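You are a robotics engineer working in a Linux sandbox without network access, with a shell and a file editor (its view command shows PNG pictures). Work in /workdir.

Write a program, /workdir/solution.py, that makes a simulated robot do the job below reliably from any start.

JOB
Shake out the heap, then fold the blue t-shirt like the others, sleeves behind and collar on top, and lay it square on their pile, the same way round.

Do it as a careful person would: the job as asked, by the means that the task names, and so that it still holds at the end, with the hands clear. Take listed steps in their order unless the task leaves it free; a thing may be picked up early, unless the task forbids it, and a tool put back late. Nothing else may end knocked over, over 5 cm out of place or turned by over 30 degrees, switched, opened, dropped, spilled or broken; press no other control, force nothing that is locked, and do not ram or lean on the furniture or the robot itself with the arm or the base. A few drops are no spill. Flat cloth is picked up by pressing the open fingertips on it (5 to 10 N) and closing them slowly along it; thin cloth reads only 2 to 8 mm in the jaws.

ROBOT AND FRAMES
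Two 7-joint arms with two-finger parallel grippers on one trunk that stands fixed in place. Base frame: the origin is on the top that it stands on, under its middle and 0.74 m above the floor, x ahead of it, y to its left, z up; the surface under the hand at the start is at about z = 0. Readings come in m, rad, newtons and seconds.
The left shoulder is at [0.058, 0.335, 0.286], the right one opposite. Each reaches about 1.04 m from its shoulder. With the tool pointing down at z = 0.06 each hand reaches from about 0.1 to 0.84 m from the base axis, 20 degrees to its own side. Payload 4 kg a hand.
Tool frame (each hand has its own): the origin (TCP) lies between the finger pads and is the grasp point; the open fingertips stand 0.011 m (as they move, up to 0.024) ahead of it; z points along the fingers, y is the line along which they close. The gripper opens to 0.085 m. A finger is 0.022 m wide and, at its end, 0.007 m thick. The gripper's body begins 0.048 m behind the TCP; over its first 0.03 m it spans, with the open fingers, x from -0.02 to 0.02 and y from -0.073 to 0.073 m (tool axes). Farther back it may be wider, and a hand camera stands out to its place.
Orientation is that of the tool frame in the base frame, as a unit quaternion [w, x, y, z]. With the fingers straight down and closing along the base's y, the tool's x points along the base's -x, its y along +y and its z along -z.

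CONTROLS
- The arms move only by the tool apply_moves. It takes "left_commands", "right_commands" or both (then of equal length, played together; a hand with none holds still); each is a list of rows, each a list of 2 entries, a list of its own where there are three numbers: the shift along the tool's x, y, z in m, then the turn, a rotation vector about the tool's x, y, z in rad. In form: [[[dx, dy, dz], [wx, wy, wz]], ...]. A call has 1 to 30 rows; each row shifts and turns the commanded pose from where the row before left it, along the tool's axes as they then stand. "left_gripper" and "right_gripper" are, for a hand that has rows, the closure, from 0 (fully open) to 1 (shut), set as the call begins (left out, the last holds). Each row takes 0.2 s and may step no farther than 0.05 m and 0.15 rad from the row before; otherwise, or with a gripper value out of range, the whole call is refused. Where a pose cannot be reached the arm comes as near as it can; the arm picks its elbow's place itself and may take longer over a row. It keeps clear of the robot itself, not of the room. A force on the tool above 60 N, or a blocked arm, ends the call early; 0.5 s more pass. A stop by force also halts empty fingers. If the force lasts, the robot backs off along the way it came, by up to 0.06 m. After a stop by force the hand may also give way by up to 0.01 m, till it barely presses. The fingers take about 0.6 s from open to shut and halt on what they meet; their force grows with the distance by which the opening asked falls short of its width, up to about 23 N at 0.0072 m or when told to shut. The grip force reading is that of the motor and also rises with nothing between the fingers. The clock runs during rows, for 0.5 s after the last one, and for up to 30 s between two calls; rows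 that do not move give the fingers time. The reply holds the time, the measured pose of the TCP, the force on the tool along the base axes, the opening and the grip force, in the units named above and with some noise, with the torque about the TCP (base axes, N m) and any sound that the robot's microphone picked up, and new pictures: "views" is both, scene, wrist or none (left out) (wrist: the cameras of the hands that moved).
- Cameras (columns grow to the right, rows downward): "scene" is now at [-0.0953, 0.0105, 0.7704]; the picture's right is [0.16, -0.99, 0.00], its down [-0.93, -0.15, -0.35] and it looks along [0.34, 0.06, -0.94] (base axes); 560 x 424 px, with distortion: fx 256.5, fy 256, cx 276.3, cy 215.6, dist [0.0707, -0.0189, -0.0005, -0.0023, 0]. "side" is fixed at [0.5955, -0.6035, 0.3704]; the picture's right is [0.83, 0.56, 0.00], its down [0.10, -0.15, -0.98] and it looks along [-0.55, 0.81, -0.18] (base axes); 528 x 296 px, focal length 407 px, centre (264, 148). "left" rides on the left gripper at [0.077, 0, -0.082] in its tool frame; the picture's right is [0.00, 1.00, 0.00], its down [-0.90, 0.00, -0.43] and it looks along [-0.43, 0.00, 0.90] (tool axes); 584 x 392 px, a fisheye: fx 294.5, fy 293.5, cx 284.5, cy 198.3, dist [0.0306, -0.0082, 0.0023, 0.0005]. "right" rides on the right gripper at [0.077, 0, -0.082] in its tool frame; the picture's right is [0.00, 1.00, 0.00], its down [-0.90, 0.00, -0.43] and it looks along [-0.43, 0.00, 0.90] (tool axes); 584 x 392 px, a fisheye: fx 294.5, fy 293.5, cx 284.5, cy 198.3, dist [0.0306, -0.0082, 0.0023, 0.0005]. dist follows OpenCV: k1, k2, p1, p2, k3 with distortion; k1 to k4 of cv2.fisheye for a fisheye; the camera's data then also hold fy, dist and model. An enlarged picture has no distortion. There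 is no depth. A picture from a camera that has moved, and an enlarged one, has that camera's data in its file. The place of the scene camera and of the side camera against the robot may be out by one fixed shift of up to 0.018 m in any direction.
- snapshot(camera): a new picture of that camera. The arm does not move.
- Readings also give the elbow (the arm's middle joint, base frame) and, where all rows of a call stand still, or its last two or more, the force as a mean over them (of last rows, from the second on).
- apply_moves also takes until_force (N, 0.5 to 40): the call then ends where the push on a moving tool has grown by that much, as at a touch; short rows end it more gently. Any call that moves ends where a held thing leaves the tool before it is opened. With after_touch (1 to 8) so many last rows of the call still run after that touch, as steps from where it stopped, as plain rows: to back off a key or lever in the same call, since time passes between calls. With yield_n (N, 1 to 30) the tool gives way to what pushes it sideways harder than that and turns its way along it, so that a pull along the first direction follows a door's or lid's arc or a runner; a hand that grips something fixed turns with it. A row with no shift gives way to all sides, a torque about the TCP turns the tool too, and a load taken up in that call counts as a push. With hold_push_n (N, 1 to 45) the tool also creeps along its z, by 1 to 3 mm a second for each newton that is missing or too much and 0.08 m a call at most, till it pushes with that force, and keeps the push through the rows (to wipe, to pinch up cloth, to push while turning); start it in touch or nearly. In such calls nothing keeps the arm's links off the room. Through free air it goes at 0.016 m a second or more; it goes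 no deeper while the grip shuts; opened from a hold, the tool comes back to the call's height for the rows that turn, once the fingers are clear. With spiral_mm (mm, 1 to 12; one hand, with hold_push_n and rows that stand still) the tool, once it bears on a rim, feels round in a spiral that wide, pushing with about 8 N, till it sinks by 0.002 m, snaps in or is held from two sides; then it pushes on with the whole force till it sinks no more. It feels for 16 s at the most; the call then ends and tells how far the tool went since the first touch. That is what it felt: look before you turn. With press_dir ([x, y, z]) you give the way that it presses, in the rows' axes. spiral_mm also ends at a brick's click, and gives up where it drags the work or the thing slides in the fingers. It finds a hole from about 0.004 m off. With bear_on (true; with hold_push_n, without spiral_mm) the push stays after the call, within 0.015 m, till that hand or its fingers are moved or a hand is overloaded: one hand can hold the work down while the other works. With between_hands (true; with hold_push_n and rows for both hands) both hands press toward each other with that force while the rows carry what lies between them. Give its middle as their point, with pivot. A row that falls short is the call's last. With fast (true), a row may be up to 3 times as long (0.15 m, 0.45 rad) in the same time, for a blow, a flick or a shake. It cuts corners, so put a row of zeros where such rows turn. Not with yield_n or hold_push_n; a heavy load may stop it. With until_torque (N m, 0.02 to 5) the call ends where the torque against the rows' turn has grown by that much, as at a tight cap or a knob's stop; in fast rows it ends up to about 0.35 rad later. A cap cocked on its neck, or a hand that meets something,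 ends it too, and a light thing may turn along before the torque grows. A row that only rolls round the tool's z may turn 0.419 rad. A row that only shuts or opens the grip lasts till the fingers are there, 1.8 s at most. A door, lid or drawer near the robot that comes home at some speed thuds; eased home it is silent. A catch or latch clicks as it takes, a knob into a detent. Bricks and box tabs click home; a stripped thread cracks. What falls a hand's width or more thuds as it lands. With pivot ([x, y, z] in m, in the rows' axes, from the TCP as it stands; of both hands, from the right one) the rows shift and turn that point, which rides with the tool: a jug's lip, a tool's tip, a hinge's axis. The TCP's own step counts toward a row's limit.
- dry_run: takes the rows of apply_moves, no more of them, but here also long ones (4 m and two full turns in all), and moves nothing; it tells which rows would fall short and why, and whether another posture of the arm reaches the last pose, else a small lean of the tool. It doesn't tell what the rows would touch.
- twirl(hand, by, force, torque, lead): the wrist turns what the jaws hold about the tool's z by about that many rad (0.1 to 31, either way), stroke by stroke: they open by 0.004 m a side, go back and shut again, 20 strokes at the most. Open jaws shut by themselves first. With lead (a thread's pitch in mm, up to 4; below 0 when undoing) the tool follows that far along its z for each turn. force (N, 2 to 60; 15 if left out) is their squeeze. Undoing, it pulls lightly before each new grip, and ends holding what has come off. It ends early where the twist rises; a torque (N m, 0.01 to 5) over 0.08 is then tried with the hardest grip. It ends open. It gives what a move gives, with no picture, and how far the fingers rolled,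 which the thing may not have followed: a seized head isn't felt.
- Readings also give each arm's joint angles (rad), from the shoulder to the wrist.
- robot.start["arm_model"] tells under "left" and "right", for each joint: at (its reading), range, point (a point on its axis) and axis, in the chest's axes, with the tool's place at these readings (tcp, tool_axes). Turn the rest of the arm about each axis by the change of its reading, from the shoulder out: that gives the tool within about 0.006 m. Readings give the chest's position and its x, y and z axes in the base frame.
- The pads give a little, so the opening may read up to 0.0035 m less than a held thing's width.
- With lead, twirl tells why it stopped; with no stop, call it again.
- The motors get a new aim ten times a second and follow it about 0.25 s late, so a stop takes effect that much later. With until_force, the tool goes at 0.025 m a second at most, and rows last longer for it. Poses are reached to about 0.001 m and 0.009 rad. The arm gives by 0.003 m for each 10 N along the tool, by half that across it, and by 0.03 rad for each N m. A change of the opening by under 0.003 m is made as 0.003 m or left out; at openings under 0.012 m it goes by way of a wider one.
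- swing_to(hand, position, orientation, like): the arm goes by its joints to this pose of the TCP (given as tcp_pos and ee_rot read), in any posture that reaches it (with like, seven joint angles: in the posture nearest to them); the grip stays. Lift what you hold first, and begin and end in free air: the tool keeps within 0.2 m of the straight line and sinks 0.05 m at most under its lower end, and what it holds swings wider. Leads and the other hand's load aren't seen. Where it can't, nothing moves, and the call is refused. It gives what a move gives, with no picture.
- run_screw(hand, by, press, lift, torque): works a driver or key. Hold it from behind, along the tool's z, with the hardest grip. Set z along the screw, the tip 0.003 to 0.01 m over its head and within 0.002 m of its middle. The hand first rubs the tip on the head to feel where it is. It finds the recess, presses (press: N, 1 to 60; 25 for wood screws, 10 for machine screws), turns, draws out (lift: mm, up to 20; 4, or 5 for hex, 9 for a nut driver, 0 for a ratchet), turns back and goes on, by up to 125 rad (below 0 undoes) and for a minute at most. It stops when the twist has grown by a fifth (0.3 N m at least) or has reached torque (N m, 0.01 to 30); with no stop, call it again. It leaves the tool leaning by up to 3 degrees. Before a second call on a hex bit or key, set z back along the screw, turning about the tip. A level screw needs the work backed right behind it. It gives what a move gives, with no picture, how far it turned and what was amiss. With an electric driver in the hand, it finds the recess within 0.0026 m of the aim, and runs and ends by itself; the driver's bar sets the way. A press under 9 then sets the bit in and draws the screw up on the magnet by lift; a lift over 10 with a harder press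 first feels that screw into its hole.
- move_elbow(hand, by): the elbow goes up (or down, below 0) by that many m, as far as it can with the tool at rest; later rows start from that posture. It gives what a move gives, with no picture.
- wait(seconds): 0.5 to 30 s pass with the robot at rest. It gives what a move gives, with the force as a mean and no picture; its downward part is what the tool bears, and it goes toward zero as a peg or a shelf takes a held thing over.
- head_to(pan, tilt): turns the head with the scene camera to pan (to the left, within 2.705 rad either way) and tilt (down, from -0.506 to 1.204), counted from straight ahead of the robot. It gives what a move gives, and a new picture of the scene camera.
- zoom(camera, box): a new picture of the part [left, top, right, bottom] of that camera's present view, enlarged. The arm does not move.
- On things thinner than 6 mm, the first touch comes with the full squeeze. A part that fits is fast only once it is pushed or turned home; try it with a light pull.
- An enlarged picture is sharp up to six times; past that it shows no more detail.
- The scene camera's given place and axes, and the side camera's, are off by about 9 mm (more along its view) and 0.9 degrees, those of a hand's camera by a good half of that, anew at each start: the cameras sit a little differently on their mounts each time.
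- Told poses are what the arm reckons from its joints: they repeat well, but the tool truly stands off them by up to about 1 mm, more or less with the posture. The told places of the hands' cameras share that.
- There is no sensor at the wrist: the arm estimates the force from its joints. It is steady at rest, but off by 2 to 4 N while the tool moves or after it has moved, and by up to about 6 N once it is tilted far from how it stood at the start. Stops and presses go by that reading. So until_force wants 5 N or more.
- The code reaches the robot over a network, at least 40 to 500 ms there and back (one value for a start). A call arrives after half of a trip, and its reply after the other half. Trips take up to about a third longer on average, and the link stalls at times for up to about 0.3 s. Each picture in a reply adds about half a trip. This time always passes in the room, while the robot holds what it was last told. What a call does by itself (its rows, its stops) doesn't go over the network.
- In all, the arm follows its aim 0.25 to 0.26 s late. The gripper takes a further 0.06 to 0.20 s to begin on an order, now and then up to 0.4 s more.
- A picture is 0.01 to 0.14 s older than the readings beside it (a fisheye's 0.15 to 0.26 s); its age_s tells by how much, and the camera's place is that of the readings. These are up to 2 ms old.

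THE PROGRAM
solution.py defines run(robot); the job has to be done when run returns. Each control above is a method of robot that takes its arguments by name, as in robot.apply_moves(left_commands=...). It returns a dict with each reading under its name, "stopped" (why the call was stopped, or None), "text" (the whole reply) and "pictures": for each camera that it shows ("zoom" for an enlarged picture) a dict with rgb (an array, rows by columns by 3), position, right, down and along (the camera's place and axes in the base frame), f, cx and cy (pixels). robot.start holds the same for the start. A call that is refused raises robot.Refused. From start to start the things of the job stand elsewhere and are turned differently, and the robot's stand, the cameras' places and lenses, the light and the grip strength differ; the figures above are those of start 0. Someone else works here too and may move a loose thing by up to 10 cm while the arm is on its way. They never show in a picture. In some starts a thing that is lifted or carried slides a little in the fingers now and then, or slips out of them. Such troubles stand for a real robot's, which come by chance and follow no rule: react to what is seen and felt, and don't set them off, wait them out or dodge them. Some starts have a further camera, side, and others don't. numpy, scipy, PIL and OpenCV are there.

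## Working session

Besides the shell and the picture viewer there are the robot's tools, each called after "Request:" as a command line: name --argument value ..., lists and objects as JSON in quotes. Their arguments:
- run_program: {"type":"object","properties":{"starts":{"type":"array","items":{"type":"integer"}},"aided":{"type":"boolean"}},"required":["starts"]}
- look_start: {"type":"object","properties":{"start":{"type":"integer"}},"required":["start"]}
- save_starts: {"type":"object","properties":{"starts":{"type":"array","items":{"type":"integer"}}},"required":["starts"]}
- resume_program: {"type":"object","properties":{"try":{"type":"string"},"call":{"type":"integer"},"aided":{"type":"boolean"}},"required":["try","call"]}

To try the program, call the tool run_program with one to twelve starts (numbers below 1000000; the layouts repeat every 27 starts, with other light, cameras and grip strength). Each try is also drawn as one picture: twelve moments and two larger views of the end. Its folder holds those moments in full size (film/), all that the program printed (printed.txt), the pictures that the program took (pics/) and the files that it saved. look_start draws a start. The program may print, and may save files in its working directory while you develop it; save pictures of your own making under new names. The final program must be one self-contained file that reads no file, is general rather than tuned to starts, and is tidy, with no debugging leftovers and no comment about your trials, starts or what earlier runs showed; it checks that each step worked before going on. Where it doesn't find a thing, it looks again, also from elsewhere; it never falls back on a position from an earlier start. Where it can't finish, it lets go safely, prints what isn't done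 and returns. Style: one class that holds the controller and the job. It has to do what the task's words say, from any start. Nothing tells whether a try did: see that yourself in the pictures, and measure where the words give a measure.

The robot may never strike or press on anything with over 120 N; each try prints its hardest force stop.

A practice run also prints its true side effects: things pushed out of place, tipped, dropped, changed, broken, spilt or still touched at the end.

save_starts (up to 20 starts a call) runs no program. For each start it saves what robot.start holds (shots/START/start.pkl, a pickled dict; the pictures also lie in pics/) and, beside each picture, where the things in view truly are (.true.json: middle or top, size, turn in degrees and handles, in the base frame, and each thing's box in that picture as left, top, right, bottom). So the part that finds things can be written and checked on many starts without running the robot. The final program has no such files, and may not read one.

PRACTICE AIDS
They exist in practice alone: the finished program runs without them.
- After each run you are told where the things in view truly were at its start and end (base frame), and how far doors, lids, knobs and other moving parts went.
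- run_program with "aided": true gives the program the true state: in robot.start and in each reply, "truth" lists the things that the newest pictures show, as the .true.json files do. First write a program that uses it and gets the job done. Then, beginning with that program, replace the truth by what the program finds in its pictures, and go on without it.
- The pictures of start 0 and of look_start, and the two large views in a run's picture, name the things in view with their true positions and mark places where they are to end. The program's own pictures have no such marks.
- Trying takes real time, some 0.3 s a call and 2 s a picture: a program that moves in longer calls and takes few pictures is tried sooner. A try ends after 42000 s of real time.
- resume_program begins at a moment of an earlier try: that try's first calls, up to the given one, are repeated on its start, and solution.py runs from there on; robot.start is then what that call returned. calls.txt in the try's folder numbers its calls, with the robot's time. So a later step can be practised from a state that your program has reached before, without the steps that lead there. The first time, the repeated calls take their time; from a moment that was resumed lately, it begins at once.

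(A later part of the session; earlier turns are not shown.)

```bash
cd /workdir/dev; cat src/e_cloth*
```

```text
    # ---- Handling cloth ----

    @staticmethod
    def approach(place, yaw, gap, floor=0.0):
        """Three waypoints down to the cloth. Open fingers are shorter than shut ones."""
        return [waypoint(place, floor + 0.15, yaw, CARRY), waypoint(place, floor + 0.04, yaw, PINCH),
                waypoint(place, floor + 0.009 - 0.013 * (gap / FULL_GAP) ** 2, yaw, PINCH)]

    def set_down(self, place, yaw, ahead, lean=0.0, floor=0.0):
        """Three waypoints that tip the held pleat over ahead, and draw the fingers out from under it."""
        return [waypoint(place, floor + 0.012, yaw, PLACE, lean * ahead),
                waypoint(place + WIPE * ahead, floor + WIPE_RISE, yaw, LEAVE, lean * ahead),
                waypoint(place + WIPE * ahead, 0.13, yaw, HANG, lean * ahead / 2)]

    def holding(self, hands):
        return all(self.state[hand + "_finger_gap"] > 0.0012 for hand in hands)

    def pinch(self, plan, shirt, gap, sweeps, at=1):
        """Follows a plan down the approach at that waypoint, presses, and shuts the jaws while they sweep along the cloth."""
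        self.set_out(plan, gap=gap)
        if at > 1:
            self.follow(plan, 1, at)
        if self.has_moved(self.blue, shirt.overview, self.follow(plan, at, at + 1, views="scene")["pictures"]["scene"]):
            raise Setback("the shirt has been moved")
        self.follow(plan, at + 1, at + 2, step=0.02)
        still, press = {hand: [] for hand in plan.hands}, dict(hold_push_n=7)
        for _ in range(4):
            self.move(still, rest=3, **press)
            if all(self.state[hand + "_force"][2] > 3.5 for hand in plan.hands):
                break
        shares = np.array([[0.34], [0.67], [1], [1]])
        self.move(self.shifted({hand: shares * np.r_[sweep, 0] for hand, sweep in zip(plan.hands, sweeps)}), gap=0, **press)
        self.move(still, rest=2, **press)
        self.check_hold(plan.hands)

    def check_hold(self, hands):
        if not self.holding(hands):
            raise Setback("the jaws are empty")

    def let_go(self, plan, at, gap=0.02):
        """Opens the jaws at the waypoint where a set_down begins, and follows the plan to its end."""
        with suppress(Blocked):
            self.follow(plan, at, at + 1, step=0.015, gap=gap, rest=2)
        self.withdraw(plan, at + 1)

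    # ---- Shaking out ----

    def far_ends(self, shirt, aslant):
        """Grips at the two ends of the shirt's longest extent, or of the longest that lies well aslant to it."""
        chords = (shirt.rim[::2, None] - shirt.rim[::2]).reshape(-1, 2)
        longest = bearing(chords[length(chords).argmax()])
        if aslant:
            longest = bearing(chords[(length(chords) * (np.abs(np.sin(bearing(chords) - longest)) > 0.55)).argmax()])
        frame = box(shirt.points.mean(0), longest, (0, 0))
        for _ in range(1 if aslant else 2):
            along, across = local(frame, shirt.points).T
            ends = placed(frame, [[end - sense * HEAP_INSET, across[sense * (end - along) < 0.014].mean()]
                                  for sense, end in ((1, along.max()), (-1, along.min()))])
            frame.angle = bearing(ends[0] - ends[1])
        return ends

    def hem_corners(self, shirt, frame):
        rim, grips = local(frame, shirt.rim), []
        for side in (1, -1):
            corner = rim[(rim @ (-1, side) - 10 * np.maximum(length(rim - OUTLINE[0] * (1, side)) - 0.05, 0)).argmax()]
            grips.append(corner + HEM_INSET * (1, -side))
        return placed(frame, grips)

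    def hanging_plan(self, grips, gap, sweep, freedom, roll):
        """A plan that lifts the shirt by two places; with no roll the jaws close across the line between them."""
        span, choices = length(grips[0] - grips[1]) - 2 * sweep, []
        for pair in (grips, grips[::-1]):
            line = bearing(pair[0] - pair[1])
            turn = wrap(np.pi / 2 - line)
            if abs(turn) < 1.9:
                yaws = {hand: line + roll + np.pi * (hand == "left") for hand in HANDS}
                choices.append({hand: self.approach(grip, yaws[hand], gap) + [
                    waypoint(grip - SIDE[hand] * sweep * unit(line), 0.12, yaws[hand], CARRY),
                    waypoint(self.middle + (0, SIDE[hand] * span / 2), HANG_HEIGHT, yaws[hand] + turn, freedom,
                             (0, 0.15 * SIDE[hand]))] for hand, grip in zip(HANDS, pair)})
        flip = 2 * np.pi if freedom is LOOSE and not roll else np.pi
        return self.easiest(self.drafts(choices, back=False, flip=flip), [self.basin])

    def hang_up(self, shirt, grips, gap, sweep, freedom, roll):
        """Lifts the shirt by two places, draws it taut and shakes it."""
        span, plan = length(grips[0] - grips[1]) - 2 * sweep, self.hanging_plan(grips, gap, sweep, freedom, roll)
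        if not plan.clear:
            plan = self.hanging_plan(grips, gap, sweep, freedom, np.pi / 2 - roll)
        self.pinch(plan, shirt, gap, [route[plan.keys[4], :2] - route[plan.keys[3], :2] for route in plan.routes.values()])
        self.follow(plan, 3, 5)
        if self.holding(HANDS):
            self.move(self.shifted({hand: [(0, SIDE[hand] * (0.5 - span) / 2, 0)] for hand in HANDS}), step=0.01, until_force=6)
        strokes = np.array([(0, 0, 0), *STROKES, (0, 0, 0)])
        self.travel(self.shifted({hand: strokes - (0, SIDE[hand] * SLACK, 0) for hand in HANDS}), step=0.145, fast=True)
        self.call("wait", seconds=0.5)

    def front_shows(self, by_hem):
        """Whether the hanging shirt turns its front to the robot. A print that hangs upside down may be on a flap of its back."""
        middle = np.mean([self.here(hand)[:3] for hand in HANDS], 0)
        places = np.stack(np.meshgrid(np.arange(-0.11, 0.11, CELL), np.arange(-0.46, -0.1 if by_hem else 0.045, CELL)), -1)
        points = middle + np.concatenate([0 * places[..., :1], places], -1)
        colours, _ = self.sample(self.picture("scene", points.reshape(-1, 3)), points)
        emblem, wings = self.find_print(colours, self.hull(self.blob(self.blue(colours))), places)
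        return emblem is not None and (by_hem or wings is None or wings[1] > emblem[1])

    def lay_out(self, spots, depth, freedom):
        """Trails the hanging shirt down on the best of the spots: (handicap, held edge's place, its way, turn of the hands)."""
        now = {hand: self.here(hand) for hand in HANDS}
        span, drafts = length(now["left"][:2] - now["right"][:2]), []
        for handicap, place, ahead, turn in sorted(spots, key=lambda spot: spot[0])[:5]:
            routes = {}
            for hand in HANDS:
                offset, yaw = (0, SIDE[hand] * span / 2), now[hand][3] + turn
                end, first = place + turned(offset, turn), place - (depth + DRAG) * ahead
                route = [now[hand]] + [
                    waypoint(now[hand][:2] - offset + share * (first - now[hand][:2] + offset) + turned(offset, share * turn),
                             HANG_HEIGHT + share * (depth + 0.04 - HANG_HEIGHT), now[hand][3] + share * turn, freedom)
                    for share in (1 / 3, 2 / 3, 1)]
                route += [waypoint(end - (depth + DRAG - 0.03) * ahead, depth - 0.02, yaw, freedom),
                          waypoint(end - 0.045 * ahead, 0.035, yaw, CARRY, 0.8 * LAYING_LEAN * ahead),
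                          *self.set_down(end, yaw, ahead, LAYING_LEAN)]
                routes[hand] = route + [self.parked(hand, route[-1])]
            drafts.append(self.draft(routes, True, handicap))
        plan = self.easiest(drafts, [self.basin])
        self.follow(plan, 0, 6)
        self.let_go(plan, 6)

    def shake_roughly(self, shirt, grips, depth):
        """Shakes the shirt by any two places, and lays it so that its hem is likely to be free and face up."""
        self.tucked = None
        angles = np.radians(np.arange(-172.5, 180, 15))
        spots = self.spots(np.where(HUNG_OUTLINE > 0.3, depth, HUNG_OUTLINE), angles[np.abs(np.sin(angles)) < 0.8], self.basin)
        self.hang_up(shirt, grips, HEAP_GAP, HEAP_SWEEP, LOOSE, 0)
        front = np.pi * self.front_shows(by_hem=False)
        self.lay_out([(handicap, place, -unit(angle), wrap(angle - front)) for handicap, place, angle in spots
                      if np.cos(angle - front) > 0], depth, LOOSE)

    def shake_by_ends(self, shirt, aslant):
        self.shake_roughly(shirt, self.far_ends(shirt, aslant), 0.31)

    def shake_by_shoulders(self, shirt, frame):
        rim = local(frame, shirt.rim)
        corners = placed(frame, [rim[(rim @ (1, side)).argmax()] for side in (1, -1)])
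        grips = np.array([shirt.points[length(shirt.points - corner) < 0.03].mean(0) for corner in corners])
        self.shake_roughly(shirt, grips, np.clip(local(frame, grips)[:, 0].max(), 0.31, 0.39))

    def shake_by_hem(self, shirt, frame):
        """Ends with the shirt face up, and with its collar pointing a way from which the hands can turn it to the pile."""
        self.hang_up(shirt, self.hem_corners(shirt, frame), HEM_GAP, HEM_SWEEP, CARRY, np.pi / 2)
        front = np.pi * self.front_shows(by_hem=True)
        self.lay_out([(handicap, place, -unit(angle), wrap(angle - front)) for handicap, place, angle in self.flat_spots
                      if abs(wrap(angle - front)) < 2], SHIRT_LENGTH - 0.02, CARRY)
        self.tucked = set()

    # ---- Folding ----

    def tuck(self, shirt, frame):
        """Lifts the shirt by the ends of a crease till a side hangs free, and lays it back with that side trailing under."""
        side = frame.spread[0]
        crease = CREASE + ROUNDING
        if len(frame.spread) == 1:
            crease += np.clip(CREASE - np.median(self.flank(shirt, frame, -side)), -0.005, 0.005)
        line = box(placed(frame, (0, side * (crease + TAPER * SHIRT_LENGTH / 2))), frame.angle - side * TAPER, (0, 0))
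        along, across = local(line, shirt.points).T
        on_line = along[np.abs(across + side * 0.004) < CELL]
        ends = placed(line, [(on_line.min() + TUCK_INSET, 0), (on_line.max() - TUCK_INSET, 0)])
        inward, height = unit(line.angle - side * np.pi / 2), np.clip((side * across).max() + 0.005, 0.08, 0.15)
        gap, yaw, routes = TUCK_GAP, line.angle, []
        for grip, sense in zip(ends, (-1, 1)):
            held = grip + gap / 2 * inward + sense * TAUT * unit(line.angle)
            arc = [waypoint(held + way * inward, up, yaw, CARRY, -lean * FOLDING_LEAN * inward)
                   for way, up, lean in ((0.8 * height, height, 0), (height + OVERSHOOT, height - 0.01, 0), (0.04, 0.035, 0.8))]
            routes.append(self.approach(grip, yaw, gap) + arc + self.set_down(held, yaw, -inward, FOLDING_LEAN))
        choices = [dict(zip(HANDS, pair)) for pair in (routes, routes[::-1]) if pair[0][0][1] > pair[1][0][1] - 0.12]
        plan = self.easiest(self.drafts(choices), [self.basin])
        self.pinch(plan, shirt, gap, [gap / 2 * inward] * 2)
        self.tucked.add(side)
        self.follow(plan, 3, 5, step=0.025)
        self.follow(plan, 5, 7, step=0.025)
        self.let_go(plan, 7)

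    def way_to_pile(self, start, facing):
        """Places and facings for the hanging shirt, between the mast and the left arm's column to the pile's collar end."""
        goal = placed(self.pile, TOUCH_DOWN)
        stops = [(*start, facing), (*PASSAGE[0], 1.05), (*PASSAGE[1], 1.2), (*goal, self.pile.angle)]
        if goal[1] > 0.33:
            stops.insert(3, (-0.17, 0.29, (self.pile.angle + 0.9) / 2))
        return np.vstack([np.linspace(one, other, int(abs(one[2] - other[2]) / 0.5) + 2)[1:]
                          for one, other in zip(stops, stops[1:])])

    def stacking_plan(self, middle, angle, half):
        """A plan from the strip's middle to the pile and back by the same way, and the waypoint where its carry ends."""
        drop, ahead = FOLDED_LENGTH - FOLD_GAP / 2, -unit(self.pile.angle)
        top, end = middle + 0.9 * drop * unit(angle), placed(self.pile, LET_GO)
        way = self.way_to_pile(top, angle)
        first_yaw, yaw, last_yaw = np.array([min(angle, 1.2), angle, self.pile.angle]) + np.pi / 2
        trailed = [waypoint(way[-1, :2] + share * (end - way[-1, :2]), PILE_HEIGHT + height, last_yaw, CARRY if share else LAND,
                            FOLDING_LEAN * ahead) for share, height in TRAILING]
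        # Each stage: its waypoints, how much farther out the hands stand, their share of the toe-in, and how firmly it is kept.
        stages = [([waypoint(middle, 0.19, first_yaw, HANG)], 0.06, 0, 0),
                  (self.approach(middle, yaw, FOLD_GAP, 0.002), 0, 0, (0, 30, 30)),
                  ([waypoint(top, height, yaw, RAISE) for height in (drop + 0.02, CARRY_HEIGHT)], FOLD_TAUT, 1, (30, 15)),
                  ([waypoint(stop[:2], CARRY_HEIGHT, stop[2] + np.pi / 2, THREAD) for stop in way], FOLD_TAUT, 1, 10),
                  (trailed, FOLD_TAUT, (1, 1, 1, 1, 0.8), (22, 22, 18, 14, 10)),
                  (self.set_down(end, last_yaw, ahead, FOLDING_LEAN, PILE_HEIGHT + 0.006), FOLD_TAUT, 0.6, (10, 10, 0))]
        route = np.vstack([stage[0] for stage in stages])
        spread, toe, route[:, 10] = np.hstack([[np.broadcast_to(entry, len(points)) for entry in rest]
                                               for points, *rest in stages])
        outward, toe, splay, choices = unit(route[:, 3]), TOE_IN * toe, max((HAND_SPACING - 2 * half) / 0.28, 0), []
        for flip, skew in itertools.product((np.pi, 0), SKEWS):
            choices.append({hand: route.copy() for hand in HANDS})
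            for hand, own in choices[-1].items():
                own[:, :2] += SIDE[hand] * (half + spread - FOLD_GAP / 4 * toe)[:, None] * outward
                own[:, 4:6] += (SIDE[hand] * (splay + toe)[:, None] - skew) * outward
                own[:, 3] += flip
        plan, over = self.easiest(self.drafts(choices, back=False, flip=2 * np.pi), [self.basin, self.pile]), 6 + len(way)
        return self.with_return(plan, (over + 4, 5), (2, 0)), over

    def stack(self, shirt, frame):
        """Lifts the strip by its middle, so that it hangs in half, and trails it over the pile with the collar half on top."""
        self.locate_pile()
        self.turn_head(FRONT_VIEW)
        left, right = (np.polyfit(STATIONS, side * self.flank(shirt, frame, side), 1) for side in (1, -1))
        slope, offset = (left + right) / 2
        frame = box(placed(frame, (0, offset)), frame.angle + slope, (0, 0))
        fold = local(frame, shirt.rim)[:, 0].max() - FOLDED_LENGTH
        plan, over = self.stacking_plan(placed(frame, (fold, 0)), frame.angle, np.polyval(left - right, fold) / 2 - FOLD_INSET)
        self.pinch(plan, shirt, FOLD_GAP, [FOLD_GAP / 2 * unit(frame.angle)] * 2, at=2)
        try:
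            for first, last, step in ((4, 6, 0.03), (6, over, 0.035), (over, over + 6, 0.025)):
                self.check_hold(HANDS)
                self.follow(plan, first, last, step=step)
        except Setback:
            self.retrace(plan, 5, over + 6)
            raise
        self.let_go(plan, over + 6, FOLD_GAP / 2)

    def fetch(self, shirt):
        """Brings the shirt back to the middle of the table with one hand, from the pile or from where it has fallen."""
        self.tucked = None
        grip, choices = shirt.points[self.outside(shirt, shirt.points).argmin()], []
        stops = np.array([self.middle] + [stop for stop in (*PASSAGE, (-0.17, 0.29)) if stop[0] > grip[0] - 0.06] + [grip])
        for hand in HANDS:
            yaws = np.unwrap(self.azimuth(hand, stops)) + np.pi
            way = [waypoint(stop, FETCH_HEIGHT, yaw, ROAM) for stop, yaw in zip(stops, yaws)]
            down = self.approach(grip, yaws[-1], HEAP_GAP, PILE_HEIGHT * (box_distance(self.pile, grip) < 0.02))
            choices.append({hand: [*way, *down, down[0], *way[::-1], waypoint(self.middle, 0.1, yaws[0], LOOSE), way[0]]})
        plan, at = self.easiest(self.drafts(choices, flip=np.pi / 2), [self.basin]), len(stops) + 1
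        try:
            self.pinch(plan, shirt, HEAP_GAP, [(HEAP_SWEEP, 0)], at)
        except Setback:
            self.retrace(plan, 0, at + 2)
            raise
        self.follow(plan, at + 2, len(plan.keys) - 3, step=0.035)
        self.let_go(plan, len(plan.keys) - 3, HEAP_GAP)
```

```bash
cd /workdir/dev; cat src/c_see*; cat src/d_room*
```

```text
    # ---- Pictures ----

    def picture(self, camera, around=None):
        """A new picture, enlarged to what shows the points around, if any are given."""
        picture = dict(self.call("snapshot", camera=camera)["pictures"][camera], camera=camera)
        return picture if around is None else self.enlarged(picture, around)

    def enlarged(self, picture, around):
        pixels = self.project(picture, np.asarray(around, float))
        size = np.array(picture["rgb"].shape[1::-1])
        half = np.minimum((np.ptp(pixels, axis=0) / size).max(), 1) * size / 2
        middle = np.clip((pixels.min(0) + pixels.max(0)) / 2, half, size - half)
        reply = self.call("zoom", camera=picture["camera"], box=np.r_[middle - half, middle + half].astype(int).tolist())
        return dict(reply["pictures"]["zoom"], camera=picture["camera"])

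    def in_camera(self, picture, points, mount):
        """Points in a camera's true axes. Its mount's error is a turn, an offset, and a shift against the robot."""
        turn, offset, shift = mount[picture["camera"]].reshape(3, 3)
        axes = np.array([picture["right"], picture["down"], picture["along"]])
        return ((points - picture["position"] - shift) @ axes.T - offset) @ Rotation.from_rotvec(turn).as_matrix()

    def project(self, picture, points):
        x, y, z = np.moveaxis(self.in_camera(picture, points, self.mount), -1, 0)
        k = picture.get("dist", np.zeros(5))
        if picture.get("model") == "fisheye":
            angle = np.arctan2(np.hypot(x, y), z)
            scale = angle * np.polyval([*k[3::-1], 1], angle ** 2) / np.maximum(np.hypot(x, y), 1e-9)
            x, y, seen = x * scale, y * scale, angle < 1.2
        else:
            x, y = x / np.maximum(z, 1e-3), y / np.maximum(z, 1e-3)
            r2 = x * x + y * y
            scale, seen = np.polyval([k[4], k[1], k[0], 1], r2), r2 < 2.5
            x, y = (x * scale + 2 * k[2] * x * y + k[3] * (r2 + 2 * x * x),
                    y * scale + 2 * k[3] * x * y + k[2] * (r2 + 2 * y * y))
        pixels = np.stack([picture["f"] * x + picture["cx"], picture.get("fy", picture["f"]) * y + picture["cy"]], -1)
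        return np.where(seen[..., None], pixels, -1e3)

    def sample(self, picture, points):
        """The colours that a picture shows at a grid of points, and where it shows them at all."""
        pixels = self.project(picture, points).astype(np.float32)
        colours = cv2.remap(picture["rgb"].astype(np.float32), pixels, None, cv2.INTER_LINEAR, borderMode=cv2.BORDER_REPLICATE)
        return colours, np.all((pixels >= 0) & (pixels <= np.array(picture["rgb"].shape[1::-1]) - 1), -1)

    def top_view(self, picture, area, cell, height=0.0):
        """A picture laid on a level rectangle: its colours, where they are valid, and each cell's place."""
        steps = [np.arange(-half, half + cell / 2, cell) for half in area.half]
        places = area.centre + turned(np.stack(np.meshgrid(*steps), -1), area.angle)
        return *self.sample(picture, lifted(places, height)), places

    @staticmethod
    def blue(colours):
        red, green, blue = np.moveaxis(colours, -1, 0)
        return (blue > 1.35 * red + 8) & (green > 1.25 * red + 4)

    @staticmethod
    def yellow(colours):
        red, green, blue = np.moveaxis(colours, -1, 0)
        return (green > 1.55 * blue + 8) & (green > 0.72 * red) & (red > 60)

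    @staticmethod
    def blob(mask):
        """The largest patch of a mask with its holes filled."""
        mask = cv2.morphologyEx(mask.astype(np.uint8), cv2.MORPH_OPEN, np.ones((3, 3), np.uint8))
        contours = cv2.findContours(mask, cv2.RETR_EXTERNAL, cv2.CHAIN_APPROX_NONE)[0]
        largest = sorted(contours, key=cv2.contourArea)[-1:]
        return cv2.drawContours(np.zeros_like(mask), largest, -1, 1, cv2.FILLED) > 0

    @staticmethod
    def hull(mask):
        mask = mask.astype(np.uint8)
        return (cv2.fillConvexPoly(mask, cv2.convexHull(cv2.findNonZero(mask)), 1) if mask.any() else mask) > 0

    # ---- Calibration: the table's grain must fall on the same places in all pictures ----

    def grain(self, picture, area, cell):
        colours, seen, places = self.top_view(picture, area, cell)
        light = np.log(colours.mean(-1) + 5)
        plain = seen & ~self.blue(colours) & ~self.yellow(colours) & (box_distance(self.table, places) < -0.01)
        plain &= np.abs(light - np.median(light[plain])) < 0.4
        plain &= (self.clearance(places, []) > 0.01) & (box_distance(self.basin, places) > 0.04)
        detail = cv2.GaussianBlur(light, (0, 0), 1.0) - cv2.GaussianBlur(light, (0, 0), 4.0)
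        return np.clip(detail, -0.03, 0.03), cv2.erode(plain.astype(np.uint8), np.ones((11, 11), np.uint8)) > 0, places

    @staticmethod
    def matches(first, second, search, size=40):
        """Patches of one grain map found again in another: both places, and how sharply each way is told."""
        (detail, plain, places), (other, other_plain, _) = first, second
        cell, found, sums = length(places[0, 1] - places[0, 0]), [], []
        for row, column in itertools.product(*(range(search, n - size - search, size // 2) for n in detail.shape)):
            patch = np.s_[row:row + size, column:column + size]
            if plain[patch].all() and other_plain[patch].all():
                window = other[row - search:row + size + search, column - search:column + size + search]
                sums.append(cv2.matchTemplate(window, detail[patch], cv2.TM_CCOEFF_NORMED))
                _, peak, _, (x, y) = cv2.minMaxLoc(sums[-1])
                if peak < 0.5 or not (0 < x < 2 * search and 0 < y < 2 * search):
                    continue
                slope = np.array(np.gradient(sums[-1][y - 1:y + 2, x - 1:x + 2]))[::-1, 1, 1]
                near = sums[-1][y - 1:y + 2, x - 1:x + 2]
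                mixed = (near[0, 2] + near[2, 0] - near[0, 0] - near[2, 2]) / 4
                curve = np.array([[2 * peak - near[1, 0] - near[1, 2], mixed], [mixed, 2 * peak - near[0, 1] - near[2, 1]]])
                if np.linalg.eigvalsh(curve)[0] > 0.003:
                    shift = np.array([x, y]) - search + np.clip(np.linalg.solve(curve, slope), -1, 1)
                    place = places[patch].mean((0, 1))
                    found.append((place, place + shift * cell, np.linalg.cholesky(curve).T))
        return found

    def on_table(self, picture, places, mount):
        """Where what was put at these places comes to lie under other mounts."""
        rays = self.in_camera(picture, lifted(places, 0), self.mount)
        frame = self.in_camera(picture, np.vstack([np.zeros(3), np.eye(3)]), mount)
        back = np.linalg.inv(frame[1:] - frame[0])
        eye, rays = -frame[0] @ back, rays @ back
        return eye[:2] - rays[:, :2] * eye[2] / rays[:, 2:]

    def calibrate(self, overviews, close_ups):
        """Fits the cameras' mounts; returns whether enough patches of grain tie the hands' cameras to the head's."""
        area, cell = box((0.15, 0), 0, (0.6, 0.6)), 0.002
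        spread = {camera: np.repeat([0.009, 0.006, 0.008] if camera == "scene" else [0.005, 0.003, 1e-5], 3)
                  for camera in self.mount}
        pictures = overviews + close_ups

        def mounts(values):
            return {camera: part * spread[camera] for camera, part in zip(spread, values.reshape(-1, 9))}

        def misfits(values):
            return np.concatenate([np.zeros((0, 2))] + [np.einsum("nij,nj->ni", sharpness, self.on_table(
                one, here, mounts(values)) - self.on_table(other, there, mounts(values))) / (0.2 * cell)
                for one, other, here, there, sharpness in pairs])

        def residuals(values, tolerance):
            misfit = misfits(values)
            size = length(misfit)[:, None] / tolerance + 1e-9
            return np.r_[values, (misfit * np.sqrt(np.log1p(size ** 2)) / size).ravel()]

        values = np.zeros(9 * len(spread))
        for search, tolerances in ((24, (8, 3, 1.5)), (8, (2, 1))):
            maps, pairs = [self.grain(picture, area, cell) for picture in pictures], []
            for i, j in itertools.combinations(range(len(pictures)), 2):
                found = self.matches(maps[i], maps[j], search)
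                if found:
                    pairs.append((pictures[i], pictures[j], *map(np.array, zip(*found))))
            for tolerance in tolerances:
                values = least_squares(residuals, values, args=(tolerance,), max_nfev=12).x
            ties = [(one["camera"] == "scene") != (other["camera"] == "scene") for one, other, here, *_ in pairs for _ in here]
            agreeing = ((length(misfits(values)) < 1.5) & np.array(ties, bool)).sum()
            self.mount = mounts(values)
        return agreeing >= 25

    # ---- Finding the table, the basin and the pile ----

    @staticmethod
    def best_rectangle(score, places, seed, angles):
        """The rectangle round the seed that holds the greatest sum of a score map."""
        cell, side = length(places[0, 1] - places[0, 0]), max(score.shape)
        centre = (seed - places[0, 0]) / cell
        best = (-np.inf,)
        for angle in angles:
            basis = turned(np.eye(2), angle).T
            upright = cv2.warpAffine(score.astype(np.float32), np.c_[basis, centre - basis.sum(1) * (side - 0.5)],
                                     (2 * side, 2 * side), flags=cv2.INTER_LINEAR | cv2.WARP_INVERSE_MAP)
            sums = cv2.integral(upright - 1e-3)
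            low, high = np.full(2, side - 12), np.full(2, side + 12)
            for axis in (0, 1) * 3:
                table = sums if axis == 0 else sums.T
                run = table[high[1 - axis]] - table[low[1 - axis]]
                low[axis], high[axis] = run[:side].argmin(), side + run[side:].argmax()
                total = run[high[axis]] - run[low[axis]]
            if total > best[0]:
                best = (total, box(seed + turned((low + high) / 2 - side, angle) * cell, angle, (high - low) / 2 * cell))
        return best[1]

    def fit_rectangle(self, score, places, seed):
        rough = self.best_rectangle(score, places, seed, np.radians(np.arange(0, 90, 5)))
        return self.best_rectangle(score, places, seed, rough.angle + np.radians(np.arange(-4, 4.1, 0.5)))

    def find_table(self, pictures):
        """The table top is the rectangle that is coloured like the ground round the robot's middle."""
        total = count = 0
        for picture in pictures:
            colours, seen, places = self.top_view(picture, box((0.1, 0), 0, (0.9, 0.9)), 0.006)
            shade = np.log(cv2.GaussianBlur(colours, (0, 0), 1.0) + 5)
            shade -= np.median(shade[seen & (length(places - (0.08, 0.03)) < 0.25)], 0)
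            light = shade.mean(-1)
            unlike = np.hypot(np.minimum(light, 0) / 0.33, length(shade - light[..., None]) / 0.14)
            cloth = self.blue(colours) | self.yellow(colours)
            total, count = total + np.clip(2 - 2 * unlike, -1, 0.7) * (seen & ~cloth), count + seen
        return self.fit_rectangle(total / np.maximum(count, 1), places, np.array([0.15, 0.0]))

    def find_basin(self, picture, near, radius):
        """The basin shows four edges at its rim and four dark grooves at its foot. Returns how clear they are, and the basin."""
        def search(centre, reach, cell, angles):
            best, layers, (long, short) = (-np.inf,), [], np.round((BASIN_HALF - 0.002) / cell).astype(int)
            for height, blur, darkest in ((BASIN_HEIGHT, 0.8, 0.5), (0.003, 0.003 / cell, 0.8)):
                colours, seen, places = self.top_view(picture, box(centre, 0, (reach + 0.2,) * 2), cell, height)
                light = np.log(colours.mean(-1) + 20)
                free = seen & (box_distance(self.table, places) < 0.12) & ~self.blue(colours) & ~self.yellow(colours)
                layers += [cv2.GaussianBlur(light, (0, 0), blur), free & (light > np.median(light[free]) - darkest)]
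            layers, middle = np.dstack(layers).astype(np.float32), (len(seen) - 1) / 2
            inside = np.abs(np.arange(len(seen)) - middle) * cell <= reach
            for angle in angles:
                warp = cv2.getRotationMatrix2D((middle, middle), np.degrees(angle), 1)
                rim, rim_free, foot, foot_free = np.moveaxis(cv2.warpAffine(layers, warp, seen.shape), -1, 0)
                score = 0
                for axis, offset, run in ((1, long, short), (0, short, long)):
                    edge = np.abs(np.gradient(rim, axis=axis)) - np.abs(np.gradient(rim, axis=1 - axis))
                    groove = sum(np.roll(foot, sense * round(0.012 / cell), axis) - foot for sense in (-1, 1))
                    for line in (np.clip(edge, 0, 0.05) * rim_free + 0.001, np.clip(groove, 0, 0.15) * foot_free + 0.03):
                        line = np.log(cv2.blur(line, (int(1.7 * run) | 1, 3) if axis == 0 else (3, int(1.7 * run) | 1)))
                        score = score + np.roll(line, offset, axis) + np.roll(line, -offset, axis)
                row, column = np.unravel_index(np.where(np.outer(inside, inside), score, -np.inf).argmax(), seen.shape)
                if score[row, column] > best[0]:
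                    place = places.mean((0, 1)) + turned([column - middle, row - middle], angle) * cell
                    best = (score[row, column], place, angle)
            return best

        _, centre, angle = search(near, radius, 0.004, np.radians(np.arange(0, 180, 3)))
        score, centre, angle = search(centre, 0.015, 0.002, angle + np.radians(np.arange(-3, 3.1, 0.5)))
        return np.exp(score / 8), box(centre, angle, BASIN_HALF, BASIN_HEIGHT)

    def find_pile(self, picture):
        """The pile's top as a rectangle whose angle points to its collar, or None."""
        colours, seen, places = self.top_view(picture, box((0, 0.1), 0, (0.7, 0.7)), 0.005, PILE_EDGE_HEIGHT)
        top = self.blob(self.yellow(colours) & seen & (box_distance(self.table, places) < 0.01))
        if not 0.02 < top.sum() * 0.005 ** 2 < 0.07:
            return None
        seed = places[top].mean(0)
        colours, seen, places = self.top_view(picture, box(seed, 0, (0.18, 0.18)), 0.0015, PILE_EDGE_HEIGHT)
        pile = self.fit_rectangle(2.0 * self.blob(self.yellow(colours) & seen) - 1, places, seed)
        if pile.half[1] > pile.half[0]:
            pile = box(pile.centre, pile.angle + np.pi / 2, pile.half[::-1])
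        colours, _, _ = self.top_view(picture, box(pile.centre, pile.angle, pile.half - (0.01, 0.03)), 0.001, PILE_EDGE_HEIGHT)
        light = np.log(colours.mean(-1) + 5)
        seams = np.abs(cv2.GaussianBlur(light, (0, 0), 2) - cv2.GaussianBlur(light, (0, 0), 6)).mean(0)
        collar = pile.angle + np.pi * (seams[:32].mean() > seams[-32:].mean())
        return box(pile.centre + COLLAR_RISE / 2 * unit(collar), wrap(collar), pile.half + (COLLAR_RISE / 2, 0), PILE_HEIGHT)

    # ---- Finding the shirt ----

    def find_print(self, colours, cloth, places):
        """Where on the cloth the print's yellow body shows, and its pale wings, which are its upper part. Either may be None."""
        body = self.yellow(colours) & cloth & (colours[..., 0] > 0.7 * colours[cloth, 2].sum() / max(cloth.sum(), 1))
        if self.blob(body).sum() * CELL ** 2 < 1e-4:
            return None, None
        middle = places[body].mean(0)
        red = colours[..., 0]
        pale = cloth & ~self.blue(colours) & (colours[..., 2] > 0.7 * red) & (red > 0.6 * np.median(red[body]))
        wings = self.blob(pale & (length(places - middle) < 0.05))
        return middle, places[wings].mean(0) if wings.sum() * CELL ** 2 > 2e-4 else None

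    def find_shirt(self, pictures, height=0.006):
        """The ground that the shirt covers in all of the pictures at once, or None."""
        covered, found, kernel = True, False, np.ones((3, 3) if len(pictures) == 1 else (5, 5), np.uint8)
        for picture in pictures:
            colours, seen, places = self.top_view(picture, box(self.table.centre, 0, (0.78, 0.78)), CELL, height)
            yellow = self.yellow(colours) & (box_distance(self.pile, places) > 0.05) & (box_distance(self.table, places) < 0)
            cloth = (self.blue(colours) | yellow) & seen & (box_distance(self.table, places) < 0.05)
            cloth = self.blob(cv2.morphologyEx(cloth.astype(np.uint8), cv2.MORPH_CLOSE, kernel))
            covered, found = covered & (cloth | ~seen | (colours.mean(-1) < 45)), found | cloth
        mask = self.blob(covered & found).astype(np.uint8)
        if mask.sum() * CELL ** 2 < 0.04 * SHIRT_AREA:
            return None
        columns, rows = cv2.findContours(mask, cv2.RETR_EXTERNAL, cv2.CHAIN_APPROX_NONE)[0][0][:, 0].T
        outside, inside = (cv2.distanceTransform(part, cv2.DIST_L2, cv2.DIST_MASK_PRECISE) for part in (1 - mask, mask))
        emblem, wings = self.find_print(colours, cloth, places)
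        return SimpleNamespace(
            mask=mask, places=places, points=places[mask > 0], rim=places[rows, columns], emblem=emblem, wings=wings,
            share=mask.sum() * CELL ** 2 / SHIRT_AREA, distance=(outside - inside + mask - 0.5) * CELL)

    @staticmethod
    def outside(shirt, points):
        """How far plane points lie outside the shirt, negative on it."""
        cells = np.moveaxis(points - shirt.places[0, 0], -1, 0)[::-1] / CELL
        return map_coordinates(shirt.distance, cells, order=1, mode="nearest")

    def fit_shape(self, shirt, edge, guesses, tries=1):
        """Fits points of an outline to the shirt's. Returns the misfit, and the frame at the hem's middle facing the collar."""
        inner = edge * 0.8 + (0.03, 0)

        def misfit(pose):
            on_edge, within = (self.outside(shirt, pose[..., None, :2] + turned(part, pose[..., 2:])) for part in (edge, inner))
            return np.minimum(np.abs(on_edge), 0.02).mean(-1) + np.clip(within, 0, 0.02).mean(-1)

        misfits, fits = misfit(guesses), []
        while np.isfinite(misfits).any() and len(fits) < tries:
            best = guesses[misfits.argmin()]
            misfits[np.abs(wrap(guesses[:, 2] - best[2])) < 0.4] = np.inf
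            fit = minimize(misfit, best, method="Nelder-Mead", options=dict(
                initial_simplex=best + np.vstack([np.zeros(3), np.diag([0.01, 0.01, 0.05])]), xatol=3e-4, fatol=1e-5))
            fits.append((fit.fun, box(fit.x[:2], wrap(fit.x[2]), (0, 0))))
        return min(fits, key=lambda fit: fit[0], default=(np.inf, None))

    def fit_hem(self, shirt):
        """Fits the shirt's lower part, however the rest lies. An edge that the print comes near to is a fold, not the hem."""
        edge, rim = along_edges(OUTLINE, 90), shirt.rim[::3]
        one, other = (rim[i] for i in np.nonzero(np.abs(length(rim[:, None] - rim) - HEM_WIDTH + 0.01) < 0.025))
        guesses = np.c_[(one + other) / 2, bearing(other - one) + np.pi / 2]
        if shirt.emblem is not None:
            guesses = guesses[((shirt.emblem - guesses[:, :2]) * unit(guesses[:, 2])).sum(1) > 0.1]
        return self.fit_shape(shirt, edge[edge[:, 0] < 0.16], guesses, 4)

    def fit_front(self, shirt):
        """Fits the shirt as lying face up, with each side spread or tucked under, and with its hem maybe turned over.

        The frame also tells which sides are spread, by how much the hem falls short, and what share of the rest is filled."""
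        middle, fits = shirt.points.mean(0), []
        angles = bearing(shirt.emblem - middle) + np.arange(-0.8, 0.81, 0.04)
        guesses = np.c_[shirt.emblem - turned(PRINT_AT, angles), angles]
        for spread in ((), (1,), (-1,), (1, -1)):
            left, right = (1 if side in spread else CREASE for side in (1, -1))
            edge = along_edges(np.clip(OUTLINE, (0, -right), (1, left)), 140)
            firm = (edge[:, 0] > 0.06) & ((np.abs(edge[:, 0] - 0.31) > 0.085) | (np.abs(edge[:, 1]) < 0.105))
            misfit, frame = self.fit_shape(shirt, edge[firm], guesses)
            along, across = local(frame, shirt.points).T
            frame.short = along[np.abs(across) < 0.04].min(initial=0.1)
            edge[:, 0] = np.maximum(edge[:, 0], frame.short)
            frame.spread, frame.filled = spread, shirt.share * SHIRT_AREA / cv2.contourArea(edge.astype(np.float32))
            fits.append((misfit, frame))
        return min(fits, key=lambda fit: fit[0])

    def flank(self, shirt, frame, side):
        """How far out a side of the shirt lies at the stations along it."""
        along, across = local(frame, shirt.points).T
        return np.array([(side * across[np.abs(along - station) < 0.01]).max(initial=0) for station in STATIONS])

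    def has_moved(self, colour, before, after):
        """Whether a colour shows in new places; an arm can only hide it."""
        old, new = (colour(picture["rgb"].astype(np.float32)) for picture in (before, after))
        thing = self.blob(old)
        new &= after["rgb"].max(-1) > 0.6 * np.median(before["rgb"][thing].max(-1))
        new &= cv2.dilate(thing.astype(np.uint8), np.ones((41, 41), np.uint8)) > 0
        new &= cv2.dilate((old | thing).astype(np.uint8), np.ones((5, 5), np.uint8)) == 0
        return self.blob(new).sum() > 25

    # ---- Room on the table ----

    def clearance(self, points, things):
        """How far plane points lie from the robot's feet and from the things."""
        gaps = [length(points - self.shoulder[hand][:2]) - 0.05 for hand in HANDS]
        gaps += [box_distance(thing, points) for thing in (box((0, 0), 0, (0.09, 0.05)), self.pile, *things)]
        return np.min(gaps, 0)

    def spots(self, outline, angles, basin):
        """For each angle the best place for a garment of this outline, as (handicap, place, angle). Sleeves need little room."""
        rim, found = along_edges(outline, 80), []
        sleeve = np.abs(rim[:, 1]) > 0.165
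        grid = np.mgrid[0.27:0.55:0.0125, -0.25:0.2:0.0125].reshape(2, -1).T
        for angle in angles:
            offset = turned(rim.mean(0), angle)
            points = grid[:, None] + turned(rim, angle) - offset
            room = np.minimum(self.clearance(points, [basin]) + 0.015 * sleeve, 0.045 * sleeve - box_distance(self.table, points))
            reach = np.array([length(points[:, rim[:, 0] < 0.03] - self.shoulder[hand][:2]) for hand in HANDS])
            handicap = (600 * np.maximum(0.04 - room.min(1), 0) + 90 * length(grid - HANDIEST)
                        + 200 * np.maximum(0.22 - reach.min((0, 2)), 0) + 200 * np.maximum(reach.max((0, 2)) - 0.76, 0))
            found.append((handicap.min(), grid[handicap.argmin()] - offset, angle))
        return sorted(found, key=lambda spot: spot[0])

    def basin_ways(self, heap):
        """Ways to slide the basin along an edge of the table, those that leave the best room for the shirt first."""
        def free(basin):
            return (box_distance(self.table, basin.centre) < -0.059 and box_distance(basin, heap).min() > 0.01
                    and self.clearance(along_edges(box_corners(basin), 60), []).min() > 0.025)

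        ways, start, limit = [], local(self.table, self.basin.centre), self.table.half - 0.06
        square = self.basin.angle + wrap(4 * (self.table.angle - self.basin.angle)) / 4
        for axis, sense, turn in itertools.product((0, 1), (-1, 1), np.radians((0, -45, 45, -90, 90))):
            lane, forward = start.copy(), -np.sign(start[1 - axis]) * np.eye(2)[1 - axis]
            lane[axis] = sense * limit[axis]
            for run in np.arange(0.6, 0.1, -0.02) if length(lane - start) < 0.22 else ():
                way = [box(placed(self.table, lane + share * run * forward), square + share * turn, BASIN_HALF, BASIN_HEIGHT)
                       for share in np.linspace(0.05, 1, 10)]
                if all(map(free, way)):
                    handicap = np.mean([spot[0] for spot in self.spots(OUTLINE, np.radians((55, 85, 100)), way[-1])])
                    ways.append((handicap + 2 * abs(turn) + 5 * run, [self.basin, *way[::3]]))
                    break
        return [way for _, way in sorted(ways, key=lambda entry: entry[0])]

    def basin_plan(self, way, things):
        """The easiest plan for sliding the basin through these poses by the middle of one of its walls."""
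        choices = []
        for hand, wall in itertools.product(HANDS, range(4)):
            outward = [basin.angle + wall * np.pi / 2 for basin in way]
            grips = [(basin.centre + (BASIN_HALF[wall % 2] - 0.005) * unit(angle), angle + np.pi / 2)
                     for basin, angle in zip(way, outward)]
            if all(0.2 < length(place - self.shoulder[hand][:2]) < 0.75 for place, _ in grips):
                above = [waypoint(place, BASIN_HEIGHT + 0.05, yaw, FIXED) for place, yaw in (grips[0], grips[-1])]
                held = [waypoint(place, BASIN_HEIGHT - 0.024, yaw, FIXED) for place, yaw in grips]
                lookout = waypoint((grips[0][0] + way[0].centre) / 2, 0.27, grips[0][1], CARRY)
                choices.append({hand: [lookout, above[0], *held, above[1]]})
        return self.easiest(self.drafts(choices), things) if choices else None
```

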